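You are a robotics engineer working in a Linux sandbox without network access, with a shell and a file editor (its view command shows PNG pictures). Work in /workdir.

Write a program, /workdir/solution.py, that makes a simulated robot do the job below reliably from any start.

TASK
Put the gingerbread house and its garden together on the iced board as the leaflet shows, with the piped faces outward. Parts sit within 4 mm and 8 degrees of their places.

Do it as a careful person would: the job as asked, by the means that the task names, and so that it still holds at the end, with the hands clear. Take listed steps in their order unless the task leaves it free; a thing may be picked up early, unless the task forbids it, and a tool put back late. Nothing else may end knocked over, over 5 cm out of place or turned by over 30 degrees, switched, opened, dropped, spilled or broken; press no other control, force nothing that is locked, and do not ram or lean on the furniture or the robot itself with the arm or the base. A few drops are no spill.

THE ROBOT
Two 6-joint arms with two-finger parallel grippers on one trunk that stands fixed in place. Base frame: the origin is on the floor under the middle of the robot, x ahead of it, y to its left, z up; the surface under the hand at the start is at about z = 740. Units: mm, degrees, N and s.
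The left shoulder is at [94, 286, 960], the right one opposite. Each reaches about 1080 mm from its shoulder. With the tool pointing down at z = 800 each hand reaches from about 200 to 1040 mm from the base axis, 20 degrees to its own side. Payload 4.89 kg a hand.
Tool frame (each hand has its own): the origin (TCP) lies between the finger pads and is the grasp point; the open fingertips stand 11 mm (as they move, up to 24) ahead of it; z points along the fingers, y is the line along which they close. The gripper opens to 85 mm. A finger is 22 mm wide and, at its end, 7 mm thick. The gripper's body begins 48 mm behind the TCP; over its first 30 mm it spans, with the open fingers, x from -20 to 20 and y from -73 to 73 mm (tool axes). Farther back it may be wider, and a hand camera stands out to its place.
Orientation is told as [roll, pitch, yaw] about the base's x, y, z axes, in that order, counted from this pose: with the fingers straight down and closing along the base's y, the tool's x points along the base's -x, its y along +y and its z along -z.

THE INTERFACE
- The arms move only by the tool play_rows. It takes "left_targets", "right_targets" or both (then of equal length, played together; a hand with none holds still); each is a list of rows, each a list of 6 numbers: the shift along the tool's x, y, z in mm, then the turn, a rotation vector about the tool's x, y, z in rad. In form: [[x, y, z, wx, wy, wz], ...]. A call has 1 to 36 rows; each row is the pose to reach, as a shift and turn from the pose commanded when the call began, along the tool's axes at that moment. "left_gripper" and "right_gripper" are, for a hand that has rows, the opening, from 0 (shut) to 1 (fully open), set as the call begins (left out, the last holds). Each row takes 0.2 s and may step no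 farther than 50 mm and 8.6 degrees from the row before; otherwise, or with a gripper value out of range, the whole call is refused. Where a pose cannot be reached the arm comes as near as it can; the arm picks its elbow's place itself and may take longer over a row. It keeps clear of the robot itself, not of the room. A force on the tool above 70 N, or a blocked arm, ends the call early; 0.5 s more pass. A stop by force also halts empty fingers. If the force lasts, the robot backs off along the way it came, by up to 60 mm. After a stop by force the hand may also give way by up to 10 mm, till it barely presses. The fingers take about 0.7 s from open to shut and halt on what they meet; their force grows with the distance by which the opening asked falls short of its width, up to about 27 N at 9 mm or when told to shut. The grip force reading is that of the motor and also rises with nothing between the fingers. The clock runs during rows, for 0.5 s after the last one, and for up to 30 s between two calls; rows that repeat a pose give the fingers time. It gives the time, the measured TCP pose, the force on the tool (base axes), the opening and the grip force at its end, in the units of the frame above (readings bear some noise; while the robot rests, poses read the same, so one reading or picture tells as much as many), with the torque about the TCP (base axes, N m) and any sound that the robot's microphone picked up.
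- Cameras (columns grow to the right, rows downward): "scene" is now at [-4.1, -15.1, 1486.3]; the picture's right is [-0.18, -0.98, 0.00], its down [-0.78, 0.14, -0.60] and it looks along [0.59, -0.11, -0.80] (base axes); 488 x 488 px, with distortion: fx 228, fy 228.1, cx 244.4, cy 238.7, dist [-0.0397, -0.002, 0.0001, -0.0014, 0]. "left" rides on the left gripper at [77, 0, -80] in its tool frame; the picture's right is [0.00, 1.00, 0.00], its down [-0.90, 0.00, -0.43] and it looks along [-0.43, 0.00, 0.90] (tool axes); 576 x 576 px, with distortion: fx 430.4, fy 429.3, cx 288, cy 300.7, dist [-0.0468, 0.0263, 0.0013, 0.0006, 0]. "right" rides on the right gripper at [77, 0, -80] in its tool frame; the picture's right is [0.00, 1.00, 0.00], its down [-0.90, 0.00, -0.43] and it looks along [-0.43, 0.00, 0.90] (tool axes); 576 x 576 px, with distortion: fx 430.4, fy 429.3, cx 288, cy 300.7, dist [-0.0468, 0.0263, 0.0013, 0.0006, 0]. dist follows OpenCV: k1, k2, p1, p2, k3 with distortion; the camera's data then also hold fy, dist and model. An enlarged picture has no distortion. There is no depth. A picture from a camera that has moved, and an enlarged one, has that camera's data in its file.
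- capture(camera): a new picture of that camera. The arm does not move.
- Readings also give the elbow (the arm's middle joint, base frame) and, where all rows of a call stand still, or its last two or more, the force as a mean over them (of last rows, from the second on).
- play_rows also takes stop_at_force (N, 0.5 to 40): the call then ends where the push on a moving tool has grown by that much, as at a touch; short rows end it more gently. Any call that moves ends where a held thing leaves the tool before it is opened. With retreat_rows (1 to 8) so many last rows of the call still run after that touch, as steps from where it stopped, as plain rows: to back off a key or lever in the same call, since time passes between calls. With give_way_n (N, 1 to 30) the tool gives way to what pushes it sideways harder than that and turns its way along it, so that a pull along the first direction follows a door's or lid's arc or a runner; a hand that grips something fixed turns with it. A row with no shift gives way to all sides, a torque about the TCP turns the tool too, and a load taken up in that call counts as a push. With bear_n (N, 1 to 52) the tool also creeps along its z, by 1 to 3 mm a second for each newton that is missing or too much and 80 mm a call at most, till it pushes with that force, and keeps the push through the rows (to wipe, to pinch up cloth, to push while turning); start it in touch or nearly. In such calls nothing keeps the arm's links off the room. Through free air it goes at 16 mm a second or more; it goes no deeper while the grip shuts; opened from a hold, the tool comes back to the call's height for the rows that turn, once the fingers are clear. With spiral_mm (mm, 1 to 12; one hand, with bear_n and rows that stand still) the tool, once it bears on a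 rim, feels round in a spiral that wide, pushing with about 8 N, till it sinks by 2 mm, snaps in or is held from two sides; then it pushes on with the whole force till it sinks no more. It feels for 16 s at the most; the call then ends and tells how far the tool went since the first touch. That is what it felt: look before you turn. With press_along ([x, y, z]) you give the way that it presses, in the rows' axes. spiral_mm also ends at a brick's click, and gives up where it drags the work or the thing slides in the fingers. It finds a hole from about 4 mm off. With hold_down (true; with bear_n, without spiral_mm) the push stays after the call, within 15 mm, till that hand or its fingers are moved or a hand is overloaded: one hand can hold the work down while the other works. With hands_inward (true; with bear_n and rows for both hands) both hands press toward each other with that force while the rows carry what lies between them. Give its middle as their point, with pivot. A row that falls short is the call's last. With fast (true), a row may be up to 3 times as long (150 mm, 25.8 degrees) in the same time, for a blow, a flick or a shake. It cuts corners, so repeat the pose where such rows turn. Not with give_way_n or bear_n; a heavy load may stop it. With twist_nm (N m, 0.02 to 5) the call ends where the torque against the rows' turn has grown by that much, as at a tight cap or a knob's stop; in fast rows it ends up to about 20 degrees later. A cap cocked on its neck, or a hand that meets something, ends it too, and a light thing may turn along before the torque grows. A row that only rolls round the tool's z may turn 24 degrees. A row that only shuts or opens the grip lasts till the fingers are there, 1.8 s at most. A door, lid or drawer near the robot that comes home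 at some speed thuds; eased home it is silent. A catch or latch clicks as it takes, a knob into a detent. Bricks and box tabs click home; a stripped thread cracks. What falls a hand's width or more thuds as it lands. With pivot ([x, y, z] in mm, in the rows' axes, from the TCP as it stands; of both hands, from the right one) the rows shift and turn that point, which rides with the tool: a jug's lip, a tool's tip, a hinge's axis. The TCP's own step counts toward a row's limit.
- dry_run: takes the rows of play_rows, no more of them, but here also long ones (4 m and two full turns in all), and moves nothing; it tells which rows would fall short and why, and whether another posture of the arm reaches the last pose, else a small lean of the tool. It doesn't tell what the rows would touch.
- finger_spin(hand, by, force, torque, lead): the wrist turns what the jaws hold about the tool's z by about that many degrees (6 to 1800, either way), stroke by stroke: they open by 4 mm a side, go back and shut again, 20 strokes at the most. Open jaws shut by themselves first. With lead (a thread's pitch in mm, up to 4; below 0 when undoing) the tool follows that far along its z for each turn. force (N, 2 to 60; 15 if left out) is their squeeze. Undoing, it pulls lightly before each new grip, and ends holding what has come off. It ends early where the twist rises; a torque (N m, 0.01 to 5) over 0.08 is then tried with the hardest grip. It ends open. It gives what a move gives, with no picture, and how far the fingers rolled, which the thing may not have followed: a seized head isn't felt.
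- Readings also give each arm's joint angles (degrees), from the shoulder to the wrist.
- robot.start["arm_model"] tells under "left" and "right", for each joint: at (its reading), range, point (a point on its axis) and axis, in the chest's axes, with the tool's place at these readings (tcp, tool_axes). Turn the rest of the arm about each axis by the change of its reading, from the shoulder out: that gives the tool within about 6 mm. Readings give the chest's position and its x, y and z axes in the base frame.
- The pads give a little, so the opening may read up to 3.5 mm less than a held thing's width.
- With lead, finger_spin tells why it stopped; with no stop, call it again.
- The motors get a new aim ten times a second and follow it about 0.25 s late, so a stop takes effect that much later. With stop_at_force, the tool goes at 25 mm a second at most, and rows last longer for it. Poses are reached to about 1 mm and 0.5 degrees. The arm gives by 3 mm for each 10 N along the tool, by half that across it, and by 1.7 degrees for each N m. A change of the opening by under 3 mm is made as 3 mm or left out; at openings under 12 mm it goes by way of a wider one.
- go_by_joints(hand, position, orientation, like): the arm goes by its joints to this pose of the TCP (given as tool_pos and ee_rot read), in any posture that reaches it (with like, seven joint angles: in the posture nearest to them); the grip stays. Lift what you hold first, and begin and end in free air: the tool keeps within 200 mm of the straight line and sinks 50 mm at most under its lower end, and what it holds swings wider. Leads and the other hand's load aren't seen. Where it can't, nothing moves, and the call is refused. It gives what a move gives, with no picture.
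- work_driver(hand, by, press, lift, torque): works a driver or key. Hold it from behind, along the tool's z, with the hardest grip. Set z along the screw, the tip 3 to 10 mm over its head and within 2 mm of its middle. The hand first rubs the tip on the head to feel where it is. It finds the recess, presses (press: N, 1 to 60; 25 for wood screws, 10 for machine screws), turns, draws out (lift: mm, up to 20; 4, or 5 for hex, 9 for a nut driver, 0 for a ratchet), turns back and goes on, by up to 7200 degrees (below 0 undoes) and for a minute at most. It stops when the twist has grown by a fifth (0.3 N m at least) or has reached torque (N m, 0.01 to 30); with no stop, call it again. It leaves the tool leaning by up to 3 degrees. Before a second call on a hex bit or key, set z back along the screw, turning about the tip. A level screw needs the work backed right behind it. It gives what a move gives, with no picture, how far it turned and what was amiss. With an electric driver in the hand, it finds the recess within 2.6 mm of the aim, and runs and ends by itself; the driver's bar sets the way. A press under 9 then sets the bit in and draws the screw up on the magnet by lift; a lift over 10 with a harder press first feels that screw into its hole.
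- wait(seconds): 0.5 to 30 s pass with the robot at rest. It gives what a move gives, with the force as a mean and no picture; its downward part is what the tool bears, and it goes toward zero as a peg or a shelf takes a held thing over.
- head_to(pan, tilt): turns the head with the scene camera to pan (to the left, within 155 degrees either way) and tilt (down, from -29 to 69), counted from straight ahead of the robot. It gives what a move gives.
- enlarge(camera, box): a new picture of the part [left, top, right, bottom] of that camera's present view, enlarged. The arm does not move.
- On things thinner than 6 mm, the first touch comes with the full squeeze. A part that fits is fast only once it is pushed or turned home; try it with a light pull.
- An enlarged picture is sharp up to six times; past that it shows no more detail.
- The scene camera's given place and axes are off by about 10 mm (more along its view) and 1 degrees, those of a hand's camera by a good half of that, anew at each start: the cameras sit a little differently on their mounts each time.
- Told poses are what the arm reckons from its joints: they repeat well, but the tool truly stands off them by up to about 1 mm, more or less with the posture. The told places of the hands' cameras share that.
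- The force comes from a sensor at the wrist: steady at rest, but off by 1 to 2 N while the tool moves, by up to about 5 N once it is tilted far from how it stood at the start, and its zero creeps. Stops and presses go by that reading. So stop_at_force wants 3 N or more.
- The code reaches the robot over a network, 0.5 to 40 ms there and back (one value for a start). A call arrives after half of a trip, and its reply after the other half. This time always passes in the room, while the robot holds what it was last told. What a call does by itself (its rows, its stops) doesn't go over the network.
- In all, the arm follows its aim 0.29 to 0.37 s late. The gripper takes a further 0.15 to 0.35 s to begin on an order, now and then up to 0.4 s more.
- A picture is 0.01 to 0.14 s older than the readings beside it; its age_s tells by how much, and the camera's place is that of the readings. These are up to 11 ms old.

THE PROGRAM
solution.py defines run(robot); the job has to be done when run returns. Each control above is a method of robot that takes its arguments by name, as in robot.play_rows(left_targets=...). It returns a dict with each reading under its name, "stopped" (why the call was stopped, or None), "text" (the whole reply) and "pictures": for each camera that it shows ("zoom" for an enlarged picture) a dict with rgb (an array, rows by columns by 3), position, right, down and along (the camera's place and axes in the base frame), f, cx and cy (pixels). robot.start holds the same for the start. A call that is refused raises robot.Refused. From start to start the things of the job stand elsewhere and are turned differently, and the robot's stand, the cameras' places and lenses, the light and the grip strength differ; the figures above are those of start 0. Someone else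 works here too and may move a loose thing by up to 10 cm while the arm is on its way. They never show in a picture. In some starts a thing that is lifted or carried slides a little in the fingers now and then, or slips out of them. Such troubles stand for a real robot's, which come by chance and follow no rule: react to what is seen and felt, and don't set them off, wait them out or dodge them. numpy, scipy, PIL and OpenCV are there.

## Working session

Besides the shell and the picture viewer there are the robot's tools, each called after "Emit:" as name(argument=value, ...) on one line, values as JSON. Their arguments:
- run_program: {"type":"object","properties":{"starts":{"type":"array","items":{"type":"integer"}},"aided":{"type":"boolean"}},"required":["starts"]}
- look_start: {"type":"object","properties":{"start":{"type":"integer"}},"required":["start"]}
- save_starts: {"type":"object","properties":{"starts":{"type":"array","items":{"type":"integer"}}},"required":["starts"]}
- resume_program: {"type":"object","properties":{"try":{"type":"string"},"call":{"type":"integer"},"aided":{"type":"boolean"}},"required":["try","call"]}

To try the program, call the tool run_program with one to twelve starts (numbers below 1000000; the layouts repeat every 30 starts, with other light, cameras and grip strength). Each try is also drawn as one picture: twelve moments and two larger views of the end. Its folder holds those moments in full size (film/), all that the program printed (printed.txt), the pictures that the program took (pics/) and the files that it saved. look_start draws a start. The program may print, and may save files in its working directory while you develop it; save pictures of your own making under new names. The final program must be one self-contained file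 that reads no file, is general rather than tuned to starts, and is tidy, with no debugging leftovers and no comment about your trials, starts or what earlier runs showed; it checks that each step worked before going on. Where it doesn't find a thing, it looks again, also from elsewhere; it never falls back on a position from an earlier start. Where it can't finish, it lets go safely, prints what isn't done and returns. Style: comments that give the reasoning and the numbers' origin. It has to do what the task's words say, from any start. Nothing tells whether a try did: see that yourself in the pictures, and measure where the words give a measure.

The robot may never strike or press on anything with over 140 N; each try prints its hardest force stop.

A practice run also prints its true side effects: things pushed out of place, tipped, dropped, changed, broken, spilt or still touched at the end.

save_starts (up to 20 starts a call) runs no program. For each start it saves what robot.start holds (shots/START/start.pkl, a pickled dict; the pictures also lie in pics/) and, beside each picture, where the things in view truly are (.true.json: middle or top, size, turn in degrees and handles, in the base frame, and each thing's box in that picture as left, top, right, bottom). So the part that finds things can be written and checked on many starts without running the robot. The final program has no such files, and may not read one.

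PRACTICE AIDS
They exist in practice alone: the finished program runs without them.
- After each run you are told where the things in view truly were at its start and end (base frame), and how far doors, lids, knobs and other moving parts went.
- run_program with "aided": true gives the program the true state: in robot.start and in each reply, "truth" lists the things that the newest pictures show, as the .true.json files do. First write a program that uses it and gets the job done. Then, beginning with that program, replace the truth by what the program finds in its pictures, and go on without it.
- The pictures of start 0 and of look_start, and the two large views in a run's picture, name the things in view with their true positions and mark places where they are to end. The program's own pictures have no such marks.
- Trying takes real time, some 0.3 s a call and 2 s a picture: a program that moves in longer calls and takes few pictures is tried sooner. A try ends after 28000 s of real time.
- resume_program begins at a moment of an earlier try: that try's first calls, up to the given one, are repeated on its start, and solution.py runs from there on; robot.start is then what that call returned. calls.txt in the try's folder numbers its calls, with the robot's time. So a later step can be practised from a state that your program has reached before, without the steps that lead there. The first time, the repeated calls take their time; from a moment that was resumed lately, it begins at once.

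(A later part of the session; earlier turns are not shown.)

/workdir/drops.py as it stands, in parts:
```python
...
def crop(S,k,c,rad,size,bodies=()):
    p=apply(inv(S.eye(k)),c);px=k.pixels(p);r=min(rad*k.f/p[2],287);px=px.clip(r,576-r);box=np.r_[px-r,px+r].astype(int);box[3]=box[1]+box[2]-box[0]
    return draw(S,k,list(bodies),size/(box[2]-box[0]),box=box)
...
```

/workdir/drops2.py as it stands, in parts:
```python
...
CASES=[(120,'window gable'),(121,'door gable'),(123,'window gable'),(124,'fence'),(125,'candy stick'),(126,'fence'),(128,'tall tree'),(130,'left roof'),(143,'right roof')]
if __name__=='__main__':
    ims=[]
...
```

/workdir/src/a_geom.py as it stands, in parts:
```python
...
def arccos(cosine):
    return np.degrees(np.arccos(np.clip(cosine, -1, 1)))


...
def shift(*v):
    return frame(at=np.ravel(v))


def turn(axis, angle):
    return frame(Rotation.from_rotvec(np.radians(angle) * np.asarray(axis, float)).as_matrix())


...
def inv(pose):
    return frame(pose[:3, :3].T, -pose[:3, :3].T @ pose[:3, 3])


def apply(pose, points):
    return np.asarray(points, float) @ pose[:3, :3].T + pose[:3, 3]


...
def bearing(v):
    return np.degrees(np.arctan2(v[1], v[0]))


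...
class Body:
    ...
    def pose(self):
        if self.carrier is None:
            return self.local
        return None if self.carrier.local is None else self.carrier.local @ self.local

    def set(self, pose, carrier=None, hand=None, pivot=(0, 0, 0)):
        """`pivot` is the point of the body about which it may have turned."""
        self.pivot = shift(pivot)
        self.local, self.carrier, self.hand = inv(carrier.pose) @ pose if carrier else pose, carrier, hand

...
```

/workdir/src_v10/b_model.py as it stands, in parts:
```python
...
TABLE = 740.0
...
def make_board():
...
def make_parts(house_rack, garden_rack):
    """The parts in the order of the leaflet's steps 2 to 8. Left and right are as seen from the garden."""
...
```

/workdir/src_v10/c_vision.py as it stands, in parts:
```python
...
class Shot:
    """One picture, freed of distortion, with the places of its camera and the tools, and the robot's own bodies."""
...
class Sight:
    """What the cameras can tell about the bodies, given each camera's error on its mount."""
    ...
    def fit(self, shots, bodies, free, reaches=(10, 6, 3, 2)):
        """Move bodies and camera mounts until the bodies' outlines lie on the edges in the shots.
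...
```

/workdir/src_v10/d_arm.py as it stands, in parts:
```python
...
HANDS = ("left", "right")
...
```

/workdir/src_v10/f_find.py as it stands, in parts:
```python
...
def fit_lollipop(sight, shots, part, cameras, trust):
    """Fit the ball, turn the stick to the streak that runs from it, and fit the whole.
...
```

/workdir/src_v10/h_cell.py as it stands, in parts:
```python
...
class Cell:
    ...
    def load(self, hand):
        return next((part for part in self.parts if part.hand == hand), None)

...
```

Emit:
run_program(starts=[212,213,214,215,216,217,218,219,220,221,222,223])

```text
start 212: the program ran to its end; ended at 1001 s after 626 calls; force stops 0; side effects: none; picture: runs/049_start212/film.png
truly, at the start (base frame, mm): iced cake board middle [858.0, -97.0, 755.0], turned -2.0 degrees; gingerbread wall middle [859.0, -391.0, 785.0], turned 61.0 degrees; door gable middle [754.0, -332.0, 812.0], turned 61.0 degrees; gingerbread roof middle [742.0, 169.0, 797.0], turned 79.0 degrees; gingerbread wall middle [806.0, -361.0, 785.0], turned 61.0 degrees; window gable middle [702.0, -302.0, 812.0], turned 61.0 degrees; gingerbread roof middle [683.0, 180.0, 797.0], turned 79.0 degrees; tall tree biscuit middle [788.0, 89.0, 794.0], turned 79.0 degrees; short tree biscuit middle [815.0, 226.0, 780.0], turned 79.0 degrees; red lollipop middle [985.0, 156.0, 748.0], turned 68.0 degrees; yellow lollipop middle [831.0, 70.0, 758.0], turned -70.0 degrees; candy stick middle [914.0, 136.0, 765.0], turned 79.0 degrees; leaflet middle [514.0, -134.0, 873.0], turned 91.0 degrees; biscuit rack middle [780.0, -346.0, 751.0], turned 61.0 degrees; biscuit rack middle [801.0, 157.0, 752.0], turned 79.0 degrees
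truly, at the end (base frame, mm): iced cake board middle [858.0, -97.0, 755.0], turned -2.0 degrees; gingerbread wall middle [898.0, -68.0, 791.0], turned 88.0 degrees; door gable middle [857.0, -107.0, 818.0], turned -2.0 degrees; gingerbread roof middle [895.0, -68.0, 850.0], turned 88.0 degrees; gingerbread wall middle [818.0, -66.0, 791.0], turned -92.0 degrees; window gable middle [860.0, -27.0, 819.0], turned 178.0 degrees; gingerbread roof middle [822.0, -64.0, 850.0], turned -92.0 degrees; tall tree biscuit middle [758.0, -144.0, 800.0], turned -1.0 degrees; short tree biscuit middle [954.0, -150.0, 786.0], turned -1.0 degrees; gingerbread fence middle [855.0, -178.0, 774.0], turned -1.0 degrees; red lollipop middle [801.0, -178.0, 786.0], turned 140.0 degrees; yellow lollipop middle [911.0, -177.0, 786.0], turned 108.0 degrees; candy stick middle [858.0, -66.0, 887.0], turned 88.0 degrees
The house and its garden are together.

start 213: the program ran to its end; ended at 920 s after 566 calls; force stops 0; side effects: none; picture: runs/049_start213/film.png
truly, at the start (base frame, mm): iced cake board middle [743.0, -91.0, 755.0], turned 93.0 degrees; gingerbread wall middle [865.0, -356.0, 785.0], turned 91.0 degrees; door gable middle [745.0, -359.0, 812.0], turned 91.0 degrees; gingerbread roof middle [688.0, 198.0, 797.0], turned 89.0 degrees; gingerbread wall middle [805.0, -357.0, 785.0], turned 91.0 degrees; window gable middle [685.0, -360.0, 812.0], turned 91.0 degrees; gingerbread roof middle [628.0, 200.0, 797.0], turned 89.0 degrees; tall tree biscuit middle [746.0, 127.0, 794.0], turned 89.0 degrees; short tree biscuit middle [750.0, 267.0, 780.0], turned 89.0 degrees; gingerbread fence middle [748.0, 197.0, 768.0], turned 89.0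 degrees; red lollipop middle [751.0, 355.0, 748.0], turned -123.0 degrees; yellow lollipop middle [591.0, 212.0, 748.0], turned -27.0 degrees; candy stick middle [863.0, 194.0, 765.0], turned 89.0 degrees; leaflet middle [425.0, -20.0, 873.0], turned 95.0 degrees; biscuit rack middle [748.0, 197.0, 752.0], turned 89.0 degrees
truly, at the end (base frame, mm): iced cake board middle [743.0, -91.0, 755.0], turned 93.0 degrees; gingerbread wall middle [711.0, -53.0, 791.0], turned -177.0 degrees; door gable middle [754.0, -91.0, 818.0], turned 93.0 degrees; gingerbread roof middle [712.0, -57.0, 850.0], turned -177.0 degrees; gingerbread wall middle [715.0, -132.0, 791.0], turned 3.0 degrees; window gable middle [673.0, -95.0, 818.0], turned -87.0 degrees; gingerbread roof middle [715.0, -129.0, 850.0], turned 3.0 degrees; tall tree biscuit middle [798.0, -186.0, 800.0], turned 93.0 degrees; short tree biscuit middle [788.0, 10.0, 786.0], turned 93.0 degrees; gingerbread fence middle [825.0, -86.0, 774.0], turned 93.0 degrees; red lollipop middle [827.0, -141.0, 786.0], turned -36.0 degrees; yellow lollipop middle [820.0, -33.0, 786.0], turned 43.0 degrees; candy stick middle [713.0, -93.0, 887.0], turned -177.0 degrees
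The house and its garden are together.

start 214: the program ran to its end; ended at 818 s after 534 calls; force stops 0; side effects: none; picture: runs/049_start214/film.png
truly, at the start (base frame, mm): iced cake board middle [822.0, -251.0, 755.0], turned -82.0 degrees; gingerbread wall middle [818.0, -488.0, 785.0], turned 98.0 degrees; door gable middle [699.0, -506.0, 812.0], turned 98.0 degrees; gingerbread roof middle [731.0, 22.0, 797.0], turned 99.0 degrees; gingerbread wall middle [759.0, -497.0, 785.0], turned 98.0 degrees; window gable middle [640.0, -515.0, 812.0], turned 98.0 degrees; gingerbread roof middle [671.0, 13.0, 797.0], turned 99.0 degrees; tall tree biscuit middle [800.0, -38.0, 794.0], turned 99.0 degrees; short tree biscuit middle [780.0, 100.0, 780.0], turned 99.0 degrees; gingerbread fence middle [790.0, 31.0, 768.0], turned 99.0 degrees; red lollipop middle [856.0, 64.0, 758.0], turned -11.0 degrees; yellow lollipop middle [618.0, -128.0, 748.0], turned 65.0 degrees; candy stick middle [904.0, 48.0, 765.0], turned 99.0 degrees; leaflet middle [460.0, -375.0, 873.0], turned 84.0 degrees; biscuit rack middle [729.0, -502.0, 751.0], turned 98.0 degrees; biscuit rack middle [790.0, 31.0, 752.0], turned 99.0 degrees
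truly, at the end (base frame, mm): iced cake board middle [822.0, -251.0, 755.0], turned -82.0 degrees; gingerbread wall middle [856.0, -286.0, 791.0], turned 8.0 degrees; door gable middle [812.0, -252.0, 818.0], turned -82.0 degrees; gingerbread roof middle [856.0, -282.0, 850.0], turned 8.0 degrees; gingerbread wall middle [845.0, -207.0, 791.0], turned -172.0 degrees; window gable middle [890.0, -240.0, 818.0], turned 98.0 degrees; gingerbread roof middle [846.0, -210.0, 850.0], turned -172.0 degrees; tall tree biscuit middle [758.0, -162.0, 800.0], turned -83.0 degrees; short tree biscuit middle [786.0, -355.0, 786.0], turned -82.0 degrees; gingerbread fence middle [742.0, -264.0, 774.0], turned -82.0 degrees; red lollipop middle [735.0, -211.0, 786.0], turned 156.0 degrees; yellow lollipop middle [751.0, -316.0, 786.0], turned 126.0 degrees; candy stick middle [850.0, -246.0, 887.0], turned 8.0 degrees
The house and its garden are together.

start 215: the program ran to its end; ended at 1085 s after 670 calls; force stops 0; side effects: none; picture: runs/049_start215/film.png
truly, at the start (base frame, mm): iced cake board middle [685.0, -300.0, 755.0], turned -90.0 degrees; gingerbread wall middle [783.0, -563.0, 785.0], turned 84.0 degrees; door gable middle [664.0, -550.0, 812.0], turned 84.0 degrees; gingerbread roof middle [671.0, -24.0, 797.0], turned 101.0 degrees; gingerbread wall middle [724.0, -556.0, 785.0], turned 84.0 degrees; window gable middle [604.0, -544.0, 812.0], turned 84.0 degrees; gingerbread roof middle [612.0, -36.0, 797.0], turned 101.0 degrees; tall tree biscuit middle [743.0, -82.0, 794.0], turned 101.0 degrees; short tree biscuit middle [717.0, 56.0, 780.0], turned 101.0 degrees; gingerbread fence middle [730.0, -13.0, 768.0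], turned 101.0 degrees; red lollipop middle [696.0, 163.0, 748.0], turned -89.0 degrees; yellow lollipop middle [773.0, 115.0, 752.0], turned -157.0 degrees; candy stick middle [843.0, 9.0, 765.0], turned 101.0 degrees; leaflet middle [412.0, -233.0, 873.0], turned 96.0 degrees; biscuit rack middle [730.0, -13.0, 752.0], turned 101.0 degrees; biscuit rack middle [694.0, -553.0, 751.0], turned 84.0 degrees
truly, at the end (base frame, mm): iced cake board middle [685.0, -300.0, 755.0], turned -90.0 degrees; gingerbread wall middle [715.0, -340.0, 791.0], turned -1.0 degrees; door gable middle [674.0, -299.0, 818.0], turned -91.0 degrees; gingerbread roof middle [715.0, -335.0, 850.0], turned -1.0 degrees; gingerbread wall middle [716.0, -260.0, 791.0], turned 179.0 degrees; window gable middle [756.0, -299.0, 818.0], turned 90.0 degrees; gingerbread roof middle [716.0, -263.0, 849.0], turned 179.0 degrees; tall tree biscuit middle [636.0, -201.0, 800.0], turned -91.0 degrees; short tree biscuit middle [634.0, -397.0, 786.0], turned -91.0 degrees; gingerbread fence middle [603.0, -300.0, 774.0], turned -90.0 degrees; red lollipop middle [606.0, -246.0, 786.0], turned 104.0 degrees; yellow lollipop middle [605.0, -353.0, 786.0], turned 28.0 degrees; candy stick middle [714.0, -299.0, 887.0], turned -1.0 degrees
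Trying again, as the red lollipop isn't where it was let go.
The house and its garden are together.

start 216: the program ran to its end; ended at 1017 s after 628 calls; force stops 0; side effects: none; picture: runs/049_start216/film.png
truly, at the start (base frame, mm): iced cake board middle [773.0, -176.0, 755.0], turned 85.0 degrees; gingerbread wall middle [911.0, -410.0, 785.0], turned 94.0 degrees; door gable middle [791.0, -418.0, 812.0], turned 94.0 degrees; gingerbread roof middle [756.0, 146.0, 797.0], turned 91.0 degrees; gingerbread wall middle [851.0, -414.0, 785.0], turned 94.0 degrees; window gable middle [732.0, -422.0, 812.0], turned 94.0 degrees; gingerbread roof middle [696.0, 146.0, 797.0], turned 91.0 degrees; tall tree biscuit middle [817.0, 77.0, 794.0], turned 91.0 degrees; short tree biscuit middle [816.0, 217.0, 780.0], turned 91.0 degrees; red lollipop middle [1012.0, -18.0, 747.0], turned -148.0 degrees; yellow lollipop middle [986.0, 172.0, 748.0], turned 150.0 degrees; candy stick middle [931.0, 148.0, 765.0], turned 91.0 degrees; leaflet middle [498.0, -65.0, 873.0], turned 79.0 degrees; biscuit rack middle [821.0, -416.0, 751.0], turned 94.0 degrees; biscuit rack middle [816.0, 147.0, 752.0], turned 91.0 degrees
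truly, at the end (base frame, mm): iced cake board middle [773.0, -176.0, 755.0], turned 85.0 degrees; gingerbread wall middle [746.0, -135.0, 791.0], turned 175.0 degrees; door gable middle [782.0, -179.0, 818.0], turned 86.0 degrees; gingerbread roof middle [746.0, -140.0, 849.0], turned 175.0 degrees; gingerbread wall middle [740.0, -215.0, 791.0], turned -5.0 degrees; window gable middle [702.0, -173.0, 818.0], turned -94.0 degrees; gingerbread roof middle [742.0, -213.0, 850.0], turned -5.0 degrees; tall tree biscuit middle [815.0, -278.0, 800.0], turned 85.0 degrees; short tree biscuit middle [830.0, -83.0, 786.0], turned 86.0 degrees; gingerbread fence middle [855.0, -182.0, 774.0], turned 85.0 degrees; red lollipop middle [849.0, -236.0, 786.0], turned -175.0 degrees; yellow lollipop middle [855.0, -132.0, 786.0], turned 49.0 degrees; candy stick middle [743.0, -176.0, 887.0], turned 175.0 degrees
The house and its garden are together.

start 217: the program ran to its end; ended at 870 s after 553 calls; force stops 0; side effects: none; picture: runs/049_start217/film.png
truly, at the start (base frame, mm): iced cake board middle [760.0, -107.0, 755.0], turned -176.0 degrees; gingerbread wall middle [887.0, -328.0, 785.0], turned 103.0 degrees; door gable middle [770.0, -355.0, 812.0], turned 103.0 degrees; gingerbread roof middle [726.0, 267.0, 797.0], turned 78.0 degrees; gingerbread wall middle [829.0, -342.0, 785.0], turned 103.0 degrees; window gable middle [712.0, -369.0, 812.0], turned 103.0 degrees; gingerbread roof middle [667.0, 279.0, 797.0], turned 78.0 degrees; tall tree biscuit middle [770.0, 186.0, 794.0], turned 78.0 degrees; short tree biscuit middle [799.0, 323.0, 780.0], turned 78.0 degrees; red lollipop middle [818.0, 148.0, 753.0], turned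 -10.0 degrees; yellow lollipop middle [931.0, 83.0, 748.0], turned -162.0 degrees; candy stick middle [897.0, 231.0, 765.0], turned 78.0 degrees; leaflet middle [446.0, -88.0, 873.0], turned 93.0 degrees; biscuit rack middle [785.0, 254.0, 752.0], turned 78.0 degrees; biscuit rack middle [800.0, -348.0, 751.0], turned 103.0 degrees
truly, at the end (base frame, mm): iced cake board middle [760.0, -107.0, 755.0], turned -176.0 degrees; gingerbread wall middle [723.0, -139.0, 791.0], turned -85.0 degrees; door gable middle [760.0, -96.0, 818.0], turned -176.0 degrees; gingerbread roof middle [727.0, -136.0, 850.0], turned -86.0 degrees; gingerbread wall middle [802.0, -133.0, 791.0], turned 95.0 degrees; window gable middle [766.0, -176.0, 818.0], turned 5.0 degrees; gingerbread roof middle [799.0, -133.0, 850.0], turned 94.0 degrees; tall tree biscuit middle [854.0, -49.0, 800.0], turned -176.0 degrees; short tree biscuit middle [659.0, -63.0, 786.0], turned -176.0 degrees; gingerbread fence middle [753.0, -25.0, 774.0], turned -175.0 degrees; red lollipop middle [807.0, -22.0, 786.0], turned -63.0 degrees; yellow lollipop middle [704.0, -30.0, 786.0], turned -37.0 degrees; candy stick middle [763.0, -136.0, 887.0], turned -86.0 degrees
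The house and its garden are together.

start 218: the program ran to its end; ended at 1188 s after 721 calls; force stops 0; side effects: none; picture: runs/049_start218/film.png
truly, at the start (base frame, mm): iced cake board middle [765.0, -197.0, 755.0], turned 85.0 degrees; gingerbread wall middle [851.0, -486.0, 785.0], turned 111.0 degrees; door gable middle [739.0, -528.0, 812.0], turned 111.0 degrees; gingerbread roof middle [718.0, 71.0, 797.0], turned 88.0 degrees; gingerbread wall middle [795.0, -507.0, 785.0], turned 111.0 degrees; window gable middle [683.0, -550.0, 812.0], turned 111.0 degrees; gingerbread roof middle [658.0, 73.0, 797.0], turned 88.0 degrees; tall tree biscuit middle [776.0, 0.0, 794.0], turned 88.0 degrees; short tree biscuit middle [780.0, 140.0, 780.0], turned 88.0 degrees; gingerbread fence middle [778.0, 70.0, 768.0], turned 88.0 degrees; red lollipop middle [908.0, -147.0, 748.0], turned 175.0 degrees; yellow lollipop middle [936.0, -64.0, 748.0], turned -76.0 degrees; candy stick middle [893.0, 66.0, 765.0], turned 88.0 degrees; leaflet middle [499.0, -261.0, 873.0], turned 87.0 degrees; biscuit rack middle [767.0, -518.0, 751.0], turned 111.0 degrees; biscuit rack middle [778.0, 70.0, 752.0], turned 88.0 degrees
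truly, at the end (base frame, mm): iced cake board middle [765.0, -197.0, 755.0], turned 85.0 degrees; gingerbread wall middle [739.0, -154.0, 791.0], turned 175.0 degrees; door gable middle [775.0, -199.0, 818.0], turned 85.0 degrees; gingerbread roof middle [740.0, -159.0, 850.0], turned 175.0 degrees; gingerbread wall middle [731.0, -234.0, 791.0], turned -5.0 degrees; window gable middle [695.0, -191.0, 818.0], turned -95.0 degrees; gingerbread roof middle [733.0, -231.0, 849.0], turned -5.0 degrees; tall tree biscuit middle [806.0, -299.0, 800.0], turned 85.0 degrees; short tree biscuit middle [825.0, -104.0, 786.0], turned 85.0 degrees; gingerbread fence middle [847.0, -203.0, 774.0], turned 84.0 degrees; red lollipop middle [840.0, -257.0, 786.0], turned -96.0 degrees; yellow lollipop middle [852.0, -149.0, 784.0], turned -115.0 degrees; candy stick middle [736.0, -195.0, 887.0], turned 175.0 degrees
Trying again, as the yellow lollipop has slid in the fingers.
The house and its garden are together.

start 219: the program ran to its end; ended at 1094 s after 660 calls; force stops 0; side effects: none; picture: runs/049_start219/film.png
truly, at the start (base frame, mm): iced cake board middle [834.0, -166.0, 755.0], turned -162.0 degrees; gingerbread wall middle [865.0, -428.0, 785.0], turned 96.0 degrees; door gable middle [746.0, -441.0, 812.0], turned 96.0 degrees; gingerbread roof middle [774.0, 131.0, 797.0], turned 82.0 degrees; gingerbread wall middle [806.0, -435.0, 785.0], turned 96.0 degrees; window gable middle [686.0, -447.0, 812.0], turned 96.0 degrees; gingerbread roof middle [715.0, 139.0, 797.0], turned 82.0 degrees; tall tree biscuit middle [823.0, 53.0, 794.0], turned 82.0 degrees; short tree biscuit middle [843.0, 191.0, 780.0], turned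 82.0 degrees; red lollipop middle [781.0, 238.0, 754.0], turned -46.0 degrees; candy stick middle [947.0, 105.0, 765.0], turned 82.0 degrees; leaflet middle [498.0, -186.0, 873.0], turned 79.0 degrees; biscuit rack middle [833.0, 122.0, 752.0], turned 82.0 degrees; biscuit rack middle [776.0, -438.0, 751.0], turned 96.0 degrees
truly, at the end (base frame, mm): iced cake board middle [834.0, -166.0, 755.0], turned -162.0 degrees; gingerbread wall middle [806.0, -207.0, 791.0], turned -72.0 degrees; door gable middle [832.0, -156.0, 818.0], turned -162.0 degrees; gingerbread roof middle [810.0, -204.0, 850.0], turned -73.0 degrees; gingerbread wall middle [882.0, -182.0, 791.0], turned 108.0 degrees; window gable middle [856.0, -232.0, 819.0], turned 18.0 degrees; gingerbread roof middle [879.0, -183.0, 850.0], turned 107.0 degrees; tall tree biscuit middle [911.0, -87.0, 800.0], turned -162.0 degrees; short tree biscuit middle [726.0, -148.0, 786.0], turned -162.0 degrees; gingerbread fence middle [808.0, -88.0, 774.0], turned -163.0 degrees; red lollipop middle [857.0, -72.0, 786.0], turned -9.0 degrees; yellow lollipop middle [758.0, -109.0, 786.0], turned -38.0 degrees; candy stick middle [844.0, -194.0, 887.0], turned 107.0 degrees
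The house and its garden are together.

start 220: the program ran to its end; ended at 920 s after 595 calls; force stops 0; side effects: none; picture: runs/049_start220/film.png
truly, at the start (base frame, mm): iced cake board middle [755.0, 112.0, 755.0], turned -129.0 degrees; gingerbread wall middle [893.0, 430.0, 785.0], turned -157.0 degrees; door gable middle [940.0, 319.0, 812.0], turned -157.0 degrees; gingerbread roof middle [576.0, -156.0, 797.0], turned -135.0 degrees; gingerbread wall middle [916.0, 374.0, 785.0], turned -157.0 degrees; window gable middle [963.0, 264.0, 812.0], turned -157.0 degrees; gingerbread roof middle [618.0, -198.0, 797.0], turned -135.0 degrees; tall tree biscuit middle [583.0, -64.0, 794.0], turned -135.0 degrees; short tree biscuit middle [484.0, -163.0, 780.0], turned -135.0 degrees; gingerbread fence middle [533.0, -113.0, 768.0], turned -135.0 degrees; red lollipop middle [631.0, -238.0, 752.0], turned 75.0 degrees; yellow lollipop middle [509.0, 126.0, 748.0], turned 144.0 degrees; candy stick middle [452.0, -32.0, 765.0], turned -135.0 degrees; biscuit rack middle [533.0, -113.0, 752.0], turned -135.0 degrees
truly, at the end (base frame, mm): iced cake board middle [755.0, 112.0, 755.0], turned -129.0 degrees; gingerbread wall middle [753.0, 62.0, 791.0], turned -38.0 degrees; door gable middle [746.0, 118.0, 818.0], turned -129.0 degrees; gingerbread roof middle [755.0, 64.0, 850.0], turned -39.0 degrees; gingerbread wall middle [803.0, 125.0, 791.0], turned 142.0 degrees; window gable middle [809.0, 68.0, 818.0], turned 51.0 degrees; gingerbread roof middle [800.0, 121.0, 850.0], turned 141.0 degrees; tall tree biscuit middle [777.0, 220.0, 800.0], turned -128.0 degrees; short tree biscuit middle [654.0, 67.0, 786.0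], turned -130.0 degrees; gingerbread fence middle [691.0, 164.0, 774.0], turned -129.0 degrees; red lollipop middle [726.0, 203.0, 786.0], turned 40.0 degrees; yellow lollipop middle [660.0, 118.0, 786.0], turned -24.0 degrees; candy stick middle [778.0, 93.0, 887.0], turned -39.0 degrees
The house and its garden are together.

start 221: the program ran to its end; ended at 1012 s after 626 calls; force stops 0; side effects: none; picture: runs/049_start221/film.png
truly, at the start (base frame, mm): iced cake board middle [786.0, -125.0, 755.0], turned 86.0 degrees; gingerbread wall middle [918.0, -450.0, 785.0], turned 66.0 degrees; door gable middle [808.0, -402.0, 812.0], turned 66.0 degrees; gingerbread roof middle [744.0, 153.0, 797.0], turned 86.0 degrees; gingerbread wall middle [863.0, -426.0, 785.0], turned 66.0 degrees; window gable middle [753.0, -378.0, 812.0], turned 66.0 degrees; gingerbread roof middle [684.0, 157.0, 797.0], turned 86.0 degrees; tall tree biscuit middle [799.0, 79.0, 794.0], turned 86.0 degrees; short tree biscuit middle [809.0, 219.0, 780.0], turned 86.0 degrees; gingerbread fence middle [804.0, 149.0, 768.0], turned 86.0 degrees; red lollipop middle [980.0, 30.0, 748.0], turned 146.0 degrees; yellow lollipop middle [677.0, 47.0, 752.0], turned -10.0 degrees; candy stick middle [919.0, 141.0, 765.0], turned 86.0 degrees; leaflet middle [495.0, -249.0, 873.0], turned 94.0 degrees; biscuit rack middle [804.0, 149.0, 752.0], turned 86.0 degrees
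truly, at the end (base frame, mm): iced cake board middle [786.0, -125.0, 755.0], turned 86.0 degrees; gingerbread wall middle [759.0, -84.0, 791.0], turned 176.0 degrees; door gable middle [796.0, -127.0, 818.0], turned 86.0 degrees; gingerbread roof middle [759.0, -88.0, 850.0], turned 176.0 degrees; gingerbread wall middle [753.0, -164.0, 791.0], turned -4.0 degrees; window gable middle [717.0, -121.0, 818.0], turned -94.0 degrees; gingerbread roof middle [754.0, -160.0, 850.0], turned -4.0 degrees; tall tree biscuit middle [829.0, -227.0, 800.0], turned 86.0 degrees; short tree biscuit middle [842.0, -31.0, 786.0], turned 86.0 degrees; gingerbread fence middle [868.0, -131.0, 774.0], turned 86.0 degrees; red lollipop middle [863.0, -184.0, 786.0], turned -171.0 degrees; yellow lollipop middle [870.0, -79.0, 786.0], turned -7.0 degrees; candy stick middle [755.0, -124.0, 887.0], turned 176.0 degrees
The house and its garden are together.

start 222: the program ran to its end; ended at 895 s after 565 calls; force stops 0; side effects: none; picture: runs/049_start222/film.png
truly, at the start (base frame, mm): iced cake board middle [775.0, -83.0, 755.0], turned 92.0 degrees; gingerbread wall middle [821.0, -353.0, 785.0], turned 102.0 degrees; door gable middle [704.0, -378.0, 812.0], turned 102.0 degrees; gingerbread roof middle [679.0, 240.0, 797.0], turned 88.0 degrees; gingerbread wall middle [763.0, -366.0, 785.0], turned 102.0 degrees; window gable middle [645.0, -390.0, 812.0], turned 102.0 degrees; gingerbread roof middle [619.0, 242.0, 797.0], turned 88.0 degrees; tall tree biscuit middle [736.0, 168.0, 794.0], turned 88.0 degrees; short tree biscuit middle [742.0, 308.0, 780.0], turned 88.0 degrees; red lollipop middle [635.0, 135.0, 754.0], turned 112.0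 degrees; yellow lollipop middle [803.0, 344.0, 752.0], turned -120.0 degrees; candy stick middle [854.0, 233.0, 765.0], turned 88.0 degrees; leaflet middle [474.0, -189.0, 873.0], turned 84.0 degrees; biscuit rack middle [739.0, 238.0, 752.0], turned 88.0 degrees; biscuit rack middle [733.0, -372.0, 751.0], turned 102.0 degrees
truly, at the end (base frame, mm): iced cake board middle [775.0, -83.0, 755.0], turned 92.0 degrees; gingerbread wall middle [745.0, -44.0, 791.0], turned -179.0 degrees; door gable middle [785.0, -84.0, 818.0], turned 91.0 degrees; gingerbread roof middle [745.0, -48.0, 850.0], turned -179.0 degrees; gingerbread wall middle [747.0, -124.0, 791.0], turned 1.0 degrees; window gable middle [706.0, -86.0, 818.0], turned -89.0 degrees; gingerbread roof middle [747.0, -121.0, 850.0], turned 1.0 degrees; tall tree biscuit middle [828.0, -180.0, 800.0], turned 91.0 degrees; short tree biscuit middle [822.0, 17.0, 786.0], turned 92.0 degrees; gingerbread fence middle [857.0, -81.0, 774.0], turned 92.0 degrees; red lollipop middle [856.0, -133.0, 786.0], turned -46.0 degrees; yellow lollipop middle [855.0, -30.0, 786.0], turned -34.0 degrees; candy stick middle [745.0, -85.0, 887.0], turned -179.0 degrees
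The house and its garden are together.

start 223: the program ran to its end; ended at 1223 s after 747 calls; force stops 0; side effects: none; picture: runs/049_start223/film.png
truly, at the start (base frame, mm): iced cake board middle [798.0, -238.0, 755.0], turned -4.0 degrees; gingerbread wall middle [951.0, -515.0, 785.0], turned 77.0 degrees; door gable middle [834.0, -489.0, 812.0], turned 77.0 degrees; gingerbread roof middle [788.0, 43.0, 797.0], turned 96.0 degrees; gingerbread wall middle [893.0, -502.0, 785.0], turned 77.0 degrees; window gable middle [776.0, -475.0, 812.0], turned 77.0 degrees; gingerbread roof middle [729.0, 37.0, 797.0], turned 96.0 degrees; tall tree biscuit middle [855.0, -20.0, 794.0], turned 96.0 degrees; short tree biscuit middle [841.0, 119.0, 780.0], turned 96.0 degrees; red lollipop middle [993.0, -161.0, 748.0], turned -151.0 degrees; yellow lollipop middle [818.0, 192.0, 748.0], turned -93.0 degrees; candy stick middle [962.0, 61.0, 765.0], turned 96.0 degrees; leaflet middle [502.0, -264.0, 873.0], turned 90.0 degrees; biscuit rack middle [848.0, 49.0, 752.0], turned 96.0 degrees; biscuit rack middle [863.0, -495.0, 751.0], turned 77.0 degrees
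truly, at the end (base frame, mm): iced cake board middle [798.0, -238.0, 755.0], turned -4.0 degrees; gingerbread wall middle [840.0, -210.0, 791.0], turned 86.0 degrees; door gable middle [798.0, -247.0, 818.0], turned -4.0 degrees; gingerbread roof middle [837.0, -210.0, 849.0], turned 86.0 degrees; gingerbread wall middle [760.0, -205.0, 791.0], turned -94.0 degrees; window gable middle [804.0, -168.0, 818.0], turned 176.0 degrees; gingerbread roof middle [765.0, -205.0, 850.0], turned -94.0 degrees; tall tree biscuit middle [697.0, -281.0, 800.0], turned -4.0 degrees; short tree biscuit middle [892.0, -294.0, 786.0], turned -5.0 degrees; gingerbread fence middle [793.0, -320.0, 774.0], turned -3.0 degrees; red lollipop middle [740.0, -314.0, 786.0], turned -5.0 degrees; yellow lollipop middle [848.0, -319.0, 786.0], turned -106.0 degrees; candy stick middle [801.0, -207.0, 887.0], turned 86.0 degrees
Trying again, as the arm stopped: stopped in row 7 (right hand): the held thing left the tool; the commanded pose is now the measured one.
The house and its garden are together.
```

```bash
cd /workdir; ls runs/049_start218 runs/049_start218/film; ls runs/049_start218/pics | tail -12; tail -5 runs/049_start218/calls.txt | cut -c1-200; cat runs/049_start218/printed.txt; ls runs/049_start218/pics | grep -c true
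```

```text
runs/049_start218:
calls.txt
film
film.png
pics
printed.txt
solution.py

runs/049_start218/film:
00_0s.png
01_52s.png
02_100s.png
03_136s.png
04_203s.png
05_284s.png
06_393s.png
07_541s.png
08_753s.png
09_886s.png
10_1038s.png
11_1188s.png
758_right.json
758_right.png
761_right.json
761_right.png
763_right.json
763_right.png
767_right.json
767_right.png
770_right.json
770_right.png
772_right.json
772_right.png
717 1174.8 s play_rows
718 1174.8 s capture
719 1183.8 s play_rows
720 1186.1 s play_rows
721 1188.2 s play_rows
Trying again, as the yellow lollipop has slid in the fingers.
The house and its garden are together.
0
```

View /workdir/runs/049_start218/film.png

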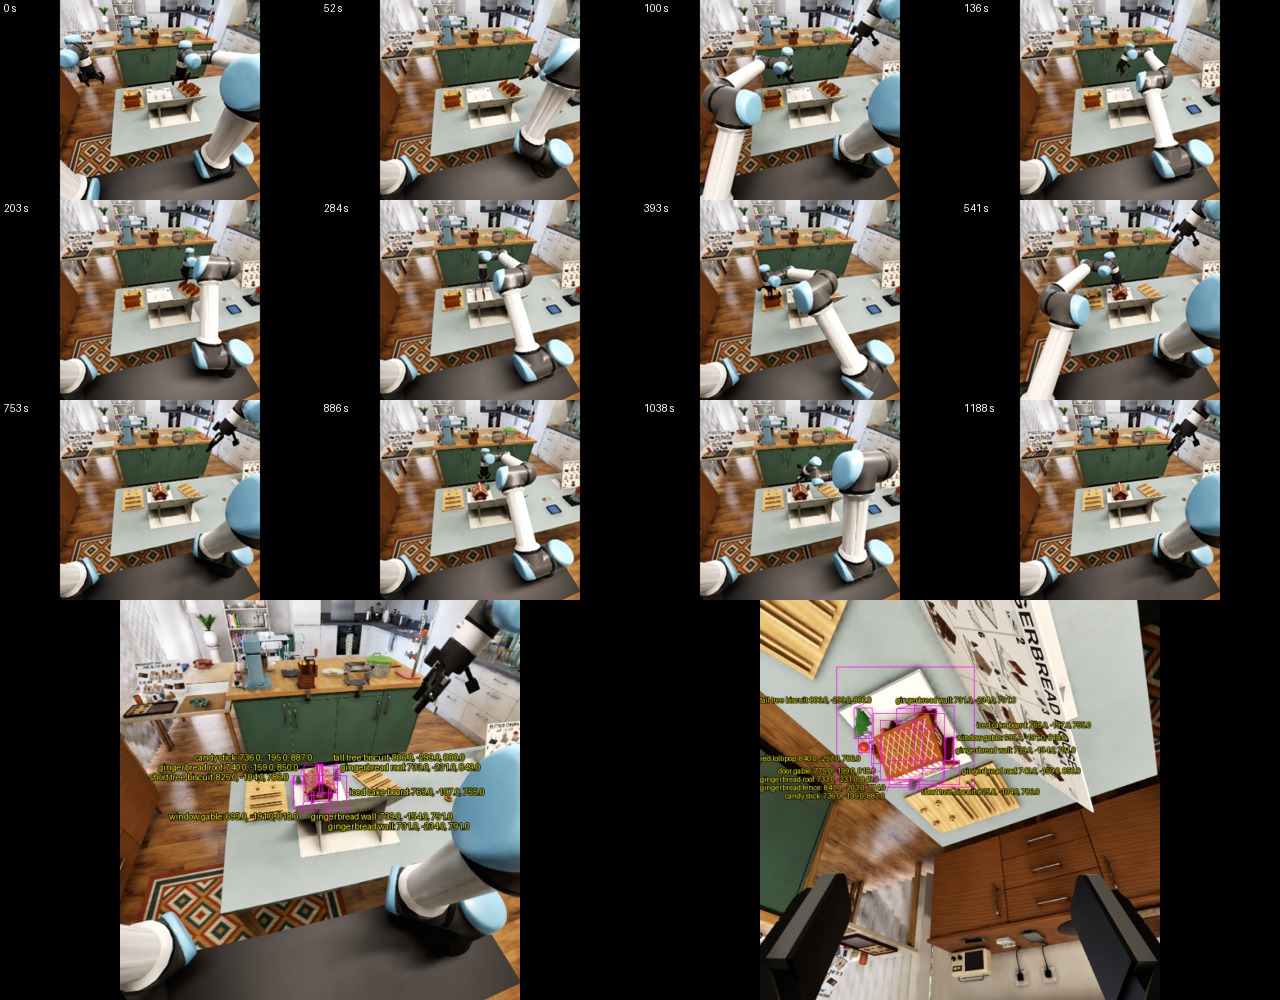

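```bash
cd /workdir && ls runs/049_start218/pics/*.png | tail -24 | xargs -n1 basename | tr '\n' ' '; cat > crop218.py <<'EOF'
import json,glob,sys,numpy as np
from PIL import Image,ImageDraw
d=sys.argv[1];P=np.array(eval(sys.argv[2]),float);n=int(sys.argv[3])
fs=sorted(glob.glob(d+'/pics/*.png'))[-n:];T=[]
for f in fs:
    j=json.load(open(f[:-4]+'.json'));im=Image.open(f).convert('RGB')
    v=P-np.array(j['position']);z=v@np.array(j['along'])
    u=np.array([v@np.array(j['right']),v@np.array(j['down'])])/z*j['f']+(j['cx'],j['cy']);r=55*j['f']/z
    if z<0 or not(0<u[0]<im.size[0] and 0<u[1]<im.size[1]) or 'scene' in f: continue
    c=im.crop((int(u[0]-r),int(u[1]-r),int(u[0]+r),int(u[1]+r))).resize((260,260),Image.LANCZOS);ImageDraw.Draw(c).text((2,2),f.split('/')[-1],fill=(0,0,255));T.append(c)
W=Image.new('RGB',(260*5,260*((len(T)+4)//5)))
for i,c in enumerate(T): W.paste(c,(260*(i%5),260*(i//5)))
W.save('/tmp/crop.png')
EOF
python3 crop218.py runs/049_start218 "(850,-150,785)" 15
```

```text
721_right.png 722_zoom.png 723_zoom.png 728_right.png 729_zoom.png 730_zoom.png 732_right.png 733_zoom.png 734_zoom.png 739_right.png 740_zoom.png 741_zoom.png 746_right.png 747_zoom.png 748_zoom.png 750_right.png 753_right.png 755_right.png 758_right.png 761_right.png 763_right.png 767_right.png 770_right.png 772_right.png 
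```

View /tmp/crop.png

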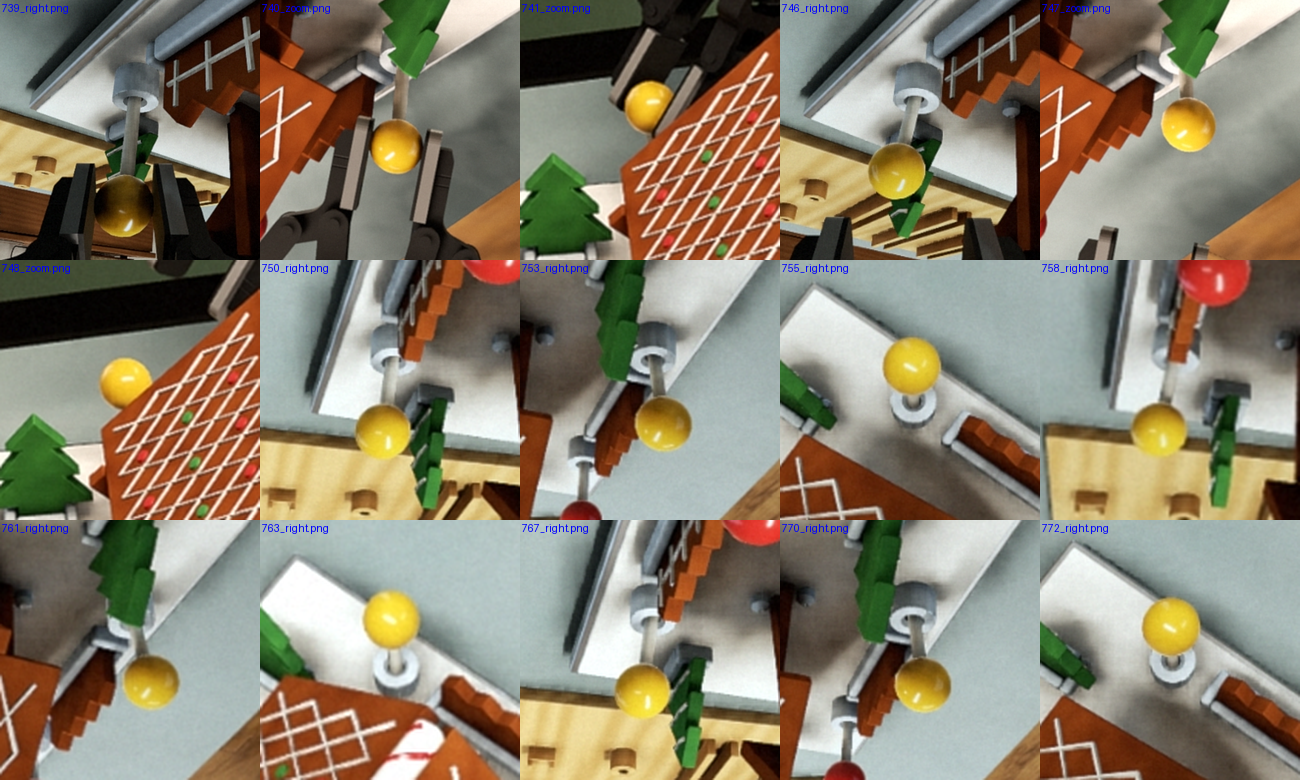

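```bash
cd /workdir && cp solution.py final_049.py && sed -n '676,704p' runs/049_start218/calls.txt | tr '\n' ';' ; cat > solution.py <<'EOF'
def run(robot):
    r = robot.capture(camera="right")
    for t in r["truth"]:
        if "lolli" in t["name"] or "board" in t["name"]:
            print({k: v for k, v in t.items() if k not in ("box", "boxes")})
    print(r["right_tool_pos"], r["right_gripper_width"], r["right_ft_force"])
EOF
```

```text
676 1078.9 s capture;677 1079.0 s enlarge;678 1079.0 s enlarge;679 1081.7 s play_rows;680 1081.8 s capture;681 1081.8 s enlarge;682 1081.9 s enlarge;683 1084.4 s play_rows;684 1085.6 s play_rows;685 1086.7 s play_rows;686 1088.4 s play_rows;687 1088.4 s capture;688 1088.5 s enlarge;689 1088.6 s enlarge;690 1091.7 s play_rows;691 1093.6 s play_rows;692 1096.5 s play_rows;693 1096.6 s capture;694 1096.6 s enlarge;695 1096.7 s enlarge;696 1100.5 s play_rows;697 1100.5 s capture;698 1106.2 s play_rows;699 1109.1 s play_rows;700 1109.1 s capture;701 1114.4 s play_rows;702 1114.4 s capture;703 1123.5 s play_rows;704 1127.0 s play_rows;
```

Emit:
resume_program(try="049_start218", call=718, aided=true)

```text
start 218: the program crashed; ended at 1175 s after 1 calls; force stops 0; side effects: none; picture: runs/050_start218/film.png
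truly, at the start (base frame, mm): iced cake board middle [765.0, -197.0, 755.0], turned 85.0 degrees; gingerbread wall middle [851.0, -486.0, 785.0], turned 111.0 degrees; door gable middle [739.0, -528.0, 812.0], turned 111.0 degrees; gingerbread roof middle [718.0, 71.0, 797.0], turned 88.0 degrees; gingerbread wall middle [795.0, -507.0, 785.0], turned 111.0 degrees; window gable middle [683.0, -550.0, 812.0], turned 111.0 degrees; gingerbread roof middle [658.0, 73.0, 797.0], turned 88.0 degrees; tall tree biscuit middle [776.0, 0.0, 794.0], turned 88.0 degrees; short tree biscuit middle [780.0, 140.0, 780.0], turned 88.0 degrees; gingerbread fence middle [778.0, 70.0, 768.0], turned 88.0 degrees; red lollipop middle [908.0, -147.0, 748.0], turned 175.0 degrees; yellow lollipop middle [936.0, -64.0, 748.0], turned -76.0 degrees; candy stick middle [893.0, 66.0, 765.0], turned 88.0 degrees; leaflet middle [499.0, -261.0, 873.0], turned 87.0 degrees; biscuit rack middle [767.0, -518.0, 751.0], turned 111.0 degrees; biscuit rack middle [778.0, 70.0, 752.0], turned 88.0 degrees
truly, at the end (base frame, mm): iced cake board middle [765.0, -197.0, 755.0], turned 85.0 degrees; gingerbread wall middle [739.0, -154.0, 791.0], turned 175.0 degrees; door gable middle [775.0, -199.0, 818.0], turned 85.0 degrees; gingerbread roof middle [740.0, -159.0, 850.0], turned 175.0 degrees; gingerbread wall middle [731.0, -234.0, 791.0], turned -5.0 degrees; window gable middle [695.0, -191.0, 818.0], turned -95.0 degrees; gingerbread roof middle [733.0, -231.0, 849.0], turned -5.0 degrees; tall tree biscuit middle [806.0, -299.0, 800.0], turned 85.0 degrees; short tree biscuit middle [825.0, -104.0, 786.0], turned 85.0 degrees; gingerbread fence middle [847.0, -203.0, 774.0], turned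 84.0 degrees; red lollipop middle [840.0, -257.0, 786.0], turned -96.0 degrees; yellow lollipop middle [852.0, -149.0, 784.0], turned -115.0 degrees; candy stick middle [736.0, -195.0, 887.0], turned 175.0 degrees; leaflet middle [499.0, -261.0, 873.0], turned 87.0 degrees; biscuit rack middle [778.0, 70.0, 752.0], turned 88.0 degrees; biscuit rack middle [767.0, -518.0, 751.0], turned 111.0 degrees
{'name': 'iced cake board', 'centre': [765.0, -197.0, 755.0], 'size': [260.0, 210.0, 30.0], 'yaw': 85.0, 'tilt': 0, 'foot_top_z': [740.0, 770.0]}
{'name': 'red lollipop', 'centre': [840.0, -257.0, 786.0], 'size': [23.0, 23.0, 60.0], 'yaw': -96.0, 'tilt': 0, 'foot_top_z': [756.0, 815.0]}
{'name': 'yellow lollipop', 'centre': [852.0, -149.0, 784.0], 'size': [23.0, 23.0, 60.0], 'yaw': -115.0, 'tilt': 6, 'foot_top_z': [753.0, 816.0]}
Traceback (most recent call last):
  File "solution.py", line 6, in run
    print(r["right_tool_pos"], r["right_gripper_width"], r["right_ft_force"])
          ~^^^^^^^^^^^^^^^^^^
KeyError: 'right_tool_pos'
```

```bash
cd /workdir && cp final_049.py solution.py && md5sum solution.py && export OMP_NUM_THREADS=1 && cat > m218.py <<'EOF'
import json,glob,sys,runpy,numpy as np
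from PIL import Image
G=runpy.run_path('solution.py');globals().update({k:v for k,v in G.items() if k[0]!='_'})
def ball(d,bx,by,yaw,n=9):
    fs=sorted(glob.glob(d+'/pics/*.png'))[-n:];shots=[]
    for f in fs:
        j=json.load(open(f[:-4]+'.json'));j['rgb']=np.array(Image.open(f).convert('RGB'));cam=f[:-4].split('_')[-1]
        if cam in HANDS: shots.append(Shot(cam,j))
    board=make_board();board.set(shift(bx,by,TABLE)@turn(Z,yaw));P=make_parts(None,None)
    for p in P: p.set(board.pose@p.place,board)
    S=Sight([board]+P);cams={s.camera:S.doubts[s.camera] for s in shots}
    S.fit(shots,[board]+P[:10],{board:(2,2,.3,0,0,.5),**cams},(14,8,4,2))
    print('board share %.2f'%S.fit(shots,[board],{board:(2,2,.3,0,0,.5),**cams},(4,2,2))[board])
    for p in P[10:]:
        sh=fit_lollipop(S,shots,p,{},30);q=inv(board.pose)@p.pose
        print(p.name,'share %.2f'%sh,'ball off',(q-p.place)[:3,3].round(1),'tilt %.1f'%arccos(q[2,2]),'middle off',(apply(q,p.middle)-apply(p.place,p.middle)).round(1),'%.1f'%np.linalg.norm(apply(q,p.middle)-apply(p.place,p.middle)))
ball('runs/049_start218',765,-197,85)
EOF
python3 m218.py
cat > ends049.py <<'EOF'
import runpy,numpy as np
G=runpy.run_path('solution.py');globals().update({k:v for k,v in G.items() if k[0]!='_'})
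# board x y yaw | wall, door gable, roof, wall, window gable, roof, tall, short, fence, red, yellow, candy: x y z yaw
D={212:"858 -97 -2|898 -68 791 88|857 -107 818 -2|895 -68 850 88|818 -66 791 -92|860 -27 819 178|822 -64 850 -92|758 -144 800 -1|954 -150 786 -1|855 -178 774 -1|801 -178 786 0|911 -177 786 0|858 -66 887 88",
213:"743 -91 93|711 -53 791 -177|754 -91 818 93|712 -57 850 -177|715 -132 791 3|673 -95 818 -87|715 -129 850 3|798 -186 800 93|788 10 786 93|825 -86 774 93|827 -141 786 0|820 -33 786 0|713 -93 887 -177",
214:"822 -251 -82|856 -286 791 8|812 -252 818 -82|856 -282 850 8|845 -207 791 -172|890 -240 818 98|846 -210 850 -172|758 -162 800 -83|786 -355 786 -82|742 -264 774 -82|735 -211 786 0|751 -316 786 0|850 -246 887 8",
215:"685 -300 -90|715 -340 791 -1|674 -299 818 -91|715 -335 850 -1|716 -260 791 179|756 -299 818 90|716 -263 849 179|636 -201 800 -91|634 -397 786 -91|603 -300 774 -90|606 -246 786 0|605 -353 786 0|714 -299 887 -1",
216:"773 -176 85|746 -135 791 175|782 -179 818 86|746 -140 849 175|740 -215 791 -5|702 -173 818 -94|742 -213 850 -5|815 -278 800 85|830 -83 786 86|855 -182 774 85|849 -236 786 0|855 -132 786 0|743 -176 887 175",
217:"760 -107 -176|723 -139 791 -85|760 -96 818 -176|727 -136 850 -86|802 -133 791 95|766 -176 818 5|799 -133 850 94|854 -49 800 -176|659 -63 786 -176|753 -25 774 -175|807 -22 786 0|704 -30 786 0|763 -136 887 -86",
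218:"765 -197 85|739 -154 791 175|775 -199 818 85|740 -159 850 175|731 -234 791 -5|695 -191 818 -95|733 -231 849 -5|806 -299 800 85|825 -104 786 85|847 -203 774 84|840 -257 786 0|852 -149 784 0|736 -195 887 175",
219:"834 -166 -162|806 -207 791 -72|832 -156 818 -162|810 -204 850 -73|882 -182 791 108|856 -232 819 18|879 -183 850 107|911 -87 800 -162|726 -148 786 -162|808 -88 774 -163|857 -72 786 0|758 -109 786 0|844 -194 887 107",
220:"755 112 -129|753 62 791 -38|746 118 818 -129|755 64 850 -39|803 125 791 142|809 68 818 51|800 121 850 141|777 220 800 -128|654 67 786 -130|691 164 774 -129|726 203 786 0|660 118 786 0|778 93 887 -39",
221:"786 -125 86|759 -84 791 176|796 -127 818 86|759 -88 850 176|753 -164 791 -4|717 -121 818 -94|754 -160 850 -4|829 -227 800 86|842 -31 786 86|868 -131 774 86|863 -184 786 0|870 -79 786 0|755 -124 887 176",
222:"775 -83 92|745 -44 791 -179|785 -84 818 91|745 -48 850 -179|747 -124 791 1|706 -86 818 -89|747 -121 850 1|828 -180 800 91|822 17 786 92|857 -81 774 92|856 -133 786 0|855 -30 786 0|745 -85 887 -179",
223:"798 -238 -4|840 -210 791 86|798 -247 818 -4|837 -210 849 86|760 -205 791 -94|804 -168 818 176|765 -205 850 -94|697 -281 800 -4|892 -294 786 -5|793 -320 774 -3|740 -314 786 0|848 -319 786 0|801 -207 887 86"}
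def report(D):
  P=make_parts(None,None);order=[0,2,4,1,3,5,7,8,9,10,11,6]
  for s,t in D.items():
    r=[list(map(float,x.split())) for x in t.split('|')];B=shift(*r[0][:2],TABLE)@turn(Z,r[0][2]);out=[];yw=0
    for i,v in zip(order,r[1:]):
        p=P[i];out.append(np.linalg.norm(apply(B@p.place,p.middle)-v[:3]))
        if p.kind!='lollipop': m=180 if p.kind=='candy' else 360;yw=max(yw,abs((v[3]-bearing((B@p.place)[:3,0])+m/2)%m-m/2))
    print(s,' '.join('%.1f'%o for o in out),' max %.1f mm, yaw %.0f'%(max(out),yw))
if __name__=='__main__': report(D)
EOF
python3 ends049.py
```

```text
c769516cb42cbc023fd379abf15a04b0  solution.py
board share 0.81
red lollipop share 0.92 ball off [-0.2  0.3  0.1] tilt 1.3 middle off [-0.5  0.   0.1] 0.5
yellow lollipop share 0.85 ball off [ 3.2 -3.5 -0.9] tilt 6.5 middle off [ 2.1 -1.8 -0.8] 2.9
212 1.1 0.8 1.1 1.1 0.7 2.0 0.5 0.4 1.0 3.1 3.4 1.8  max 3.4 mm, yaw 1
213 0.4 1.2 1.6 0.5 0.5 0.9 0.3 0.6 0.7 1.8 0.9 1.1  max 1.8 mm, yaw 0
214 1.3 0.6 1.6 1.2 1.9 1.2 1.4 0.1 2.0 1.4 1.6 2.1  max 2.1 mm, yaw 1
215 0.0 1.5 1.8 1.0 1.5 1.1 1.4 1.4 0.0 1.5 0.1 1.7  max 1.8 mm, yaw 1
216 1.6 2.4 3.1 1.8 3.4 3.9 0.7 1.4 1.2 0.9 3.0 2.8  max 3.9 mm, yaw 1
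217 1.1 1.3 3.9 1.1 1.4 1.7 1.3 1.0 1.3 1.5 2.6 1.6  max 3.9 mm, yaw 1
218 0.7 1.2 2.2 0.7 0.5 1.1 0.3 1.7 1.2 0.3 4.0 1.4  max 4.0 mm, yaw 1
219 0.8 1.3 2.6 0.7 0.9 1.3 1.4 1.0 0.7 3.0 2.9 1.3  max 3.0 mm, yaw 1
220 0.1 1.3 1.1 0.9 0.6 1.7 0.9 0.6 0.5 0.6 3.2 1.0  max 3.2 mm, yaw 1
221 1.0 1.4 1.9 1.2 1.3 1.1 0.8 0.8 0.3 1.0 1.4 1.8  max 1.9 mm, yaw 0
222 1.4 1.4 1.6 0.6 1.2 1.2 0.9 0.5 0.9 0.9 3.3 1.4  max 3.3 mm, yaw 1
223 0.9 1.3 0.7 0.3 1.2 1.8 0.3 0.8 0.7 0.5 3.7 1.7  max 3.7 mm, yaw 1
```

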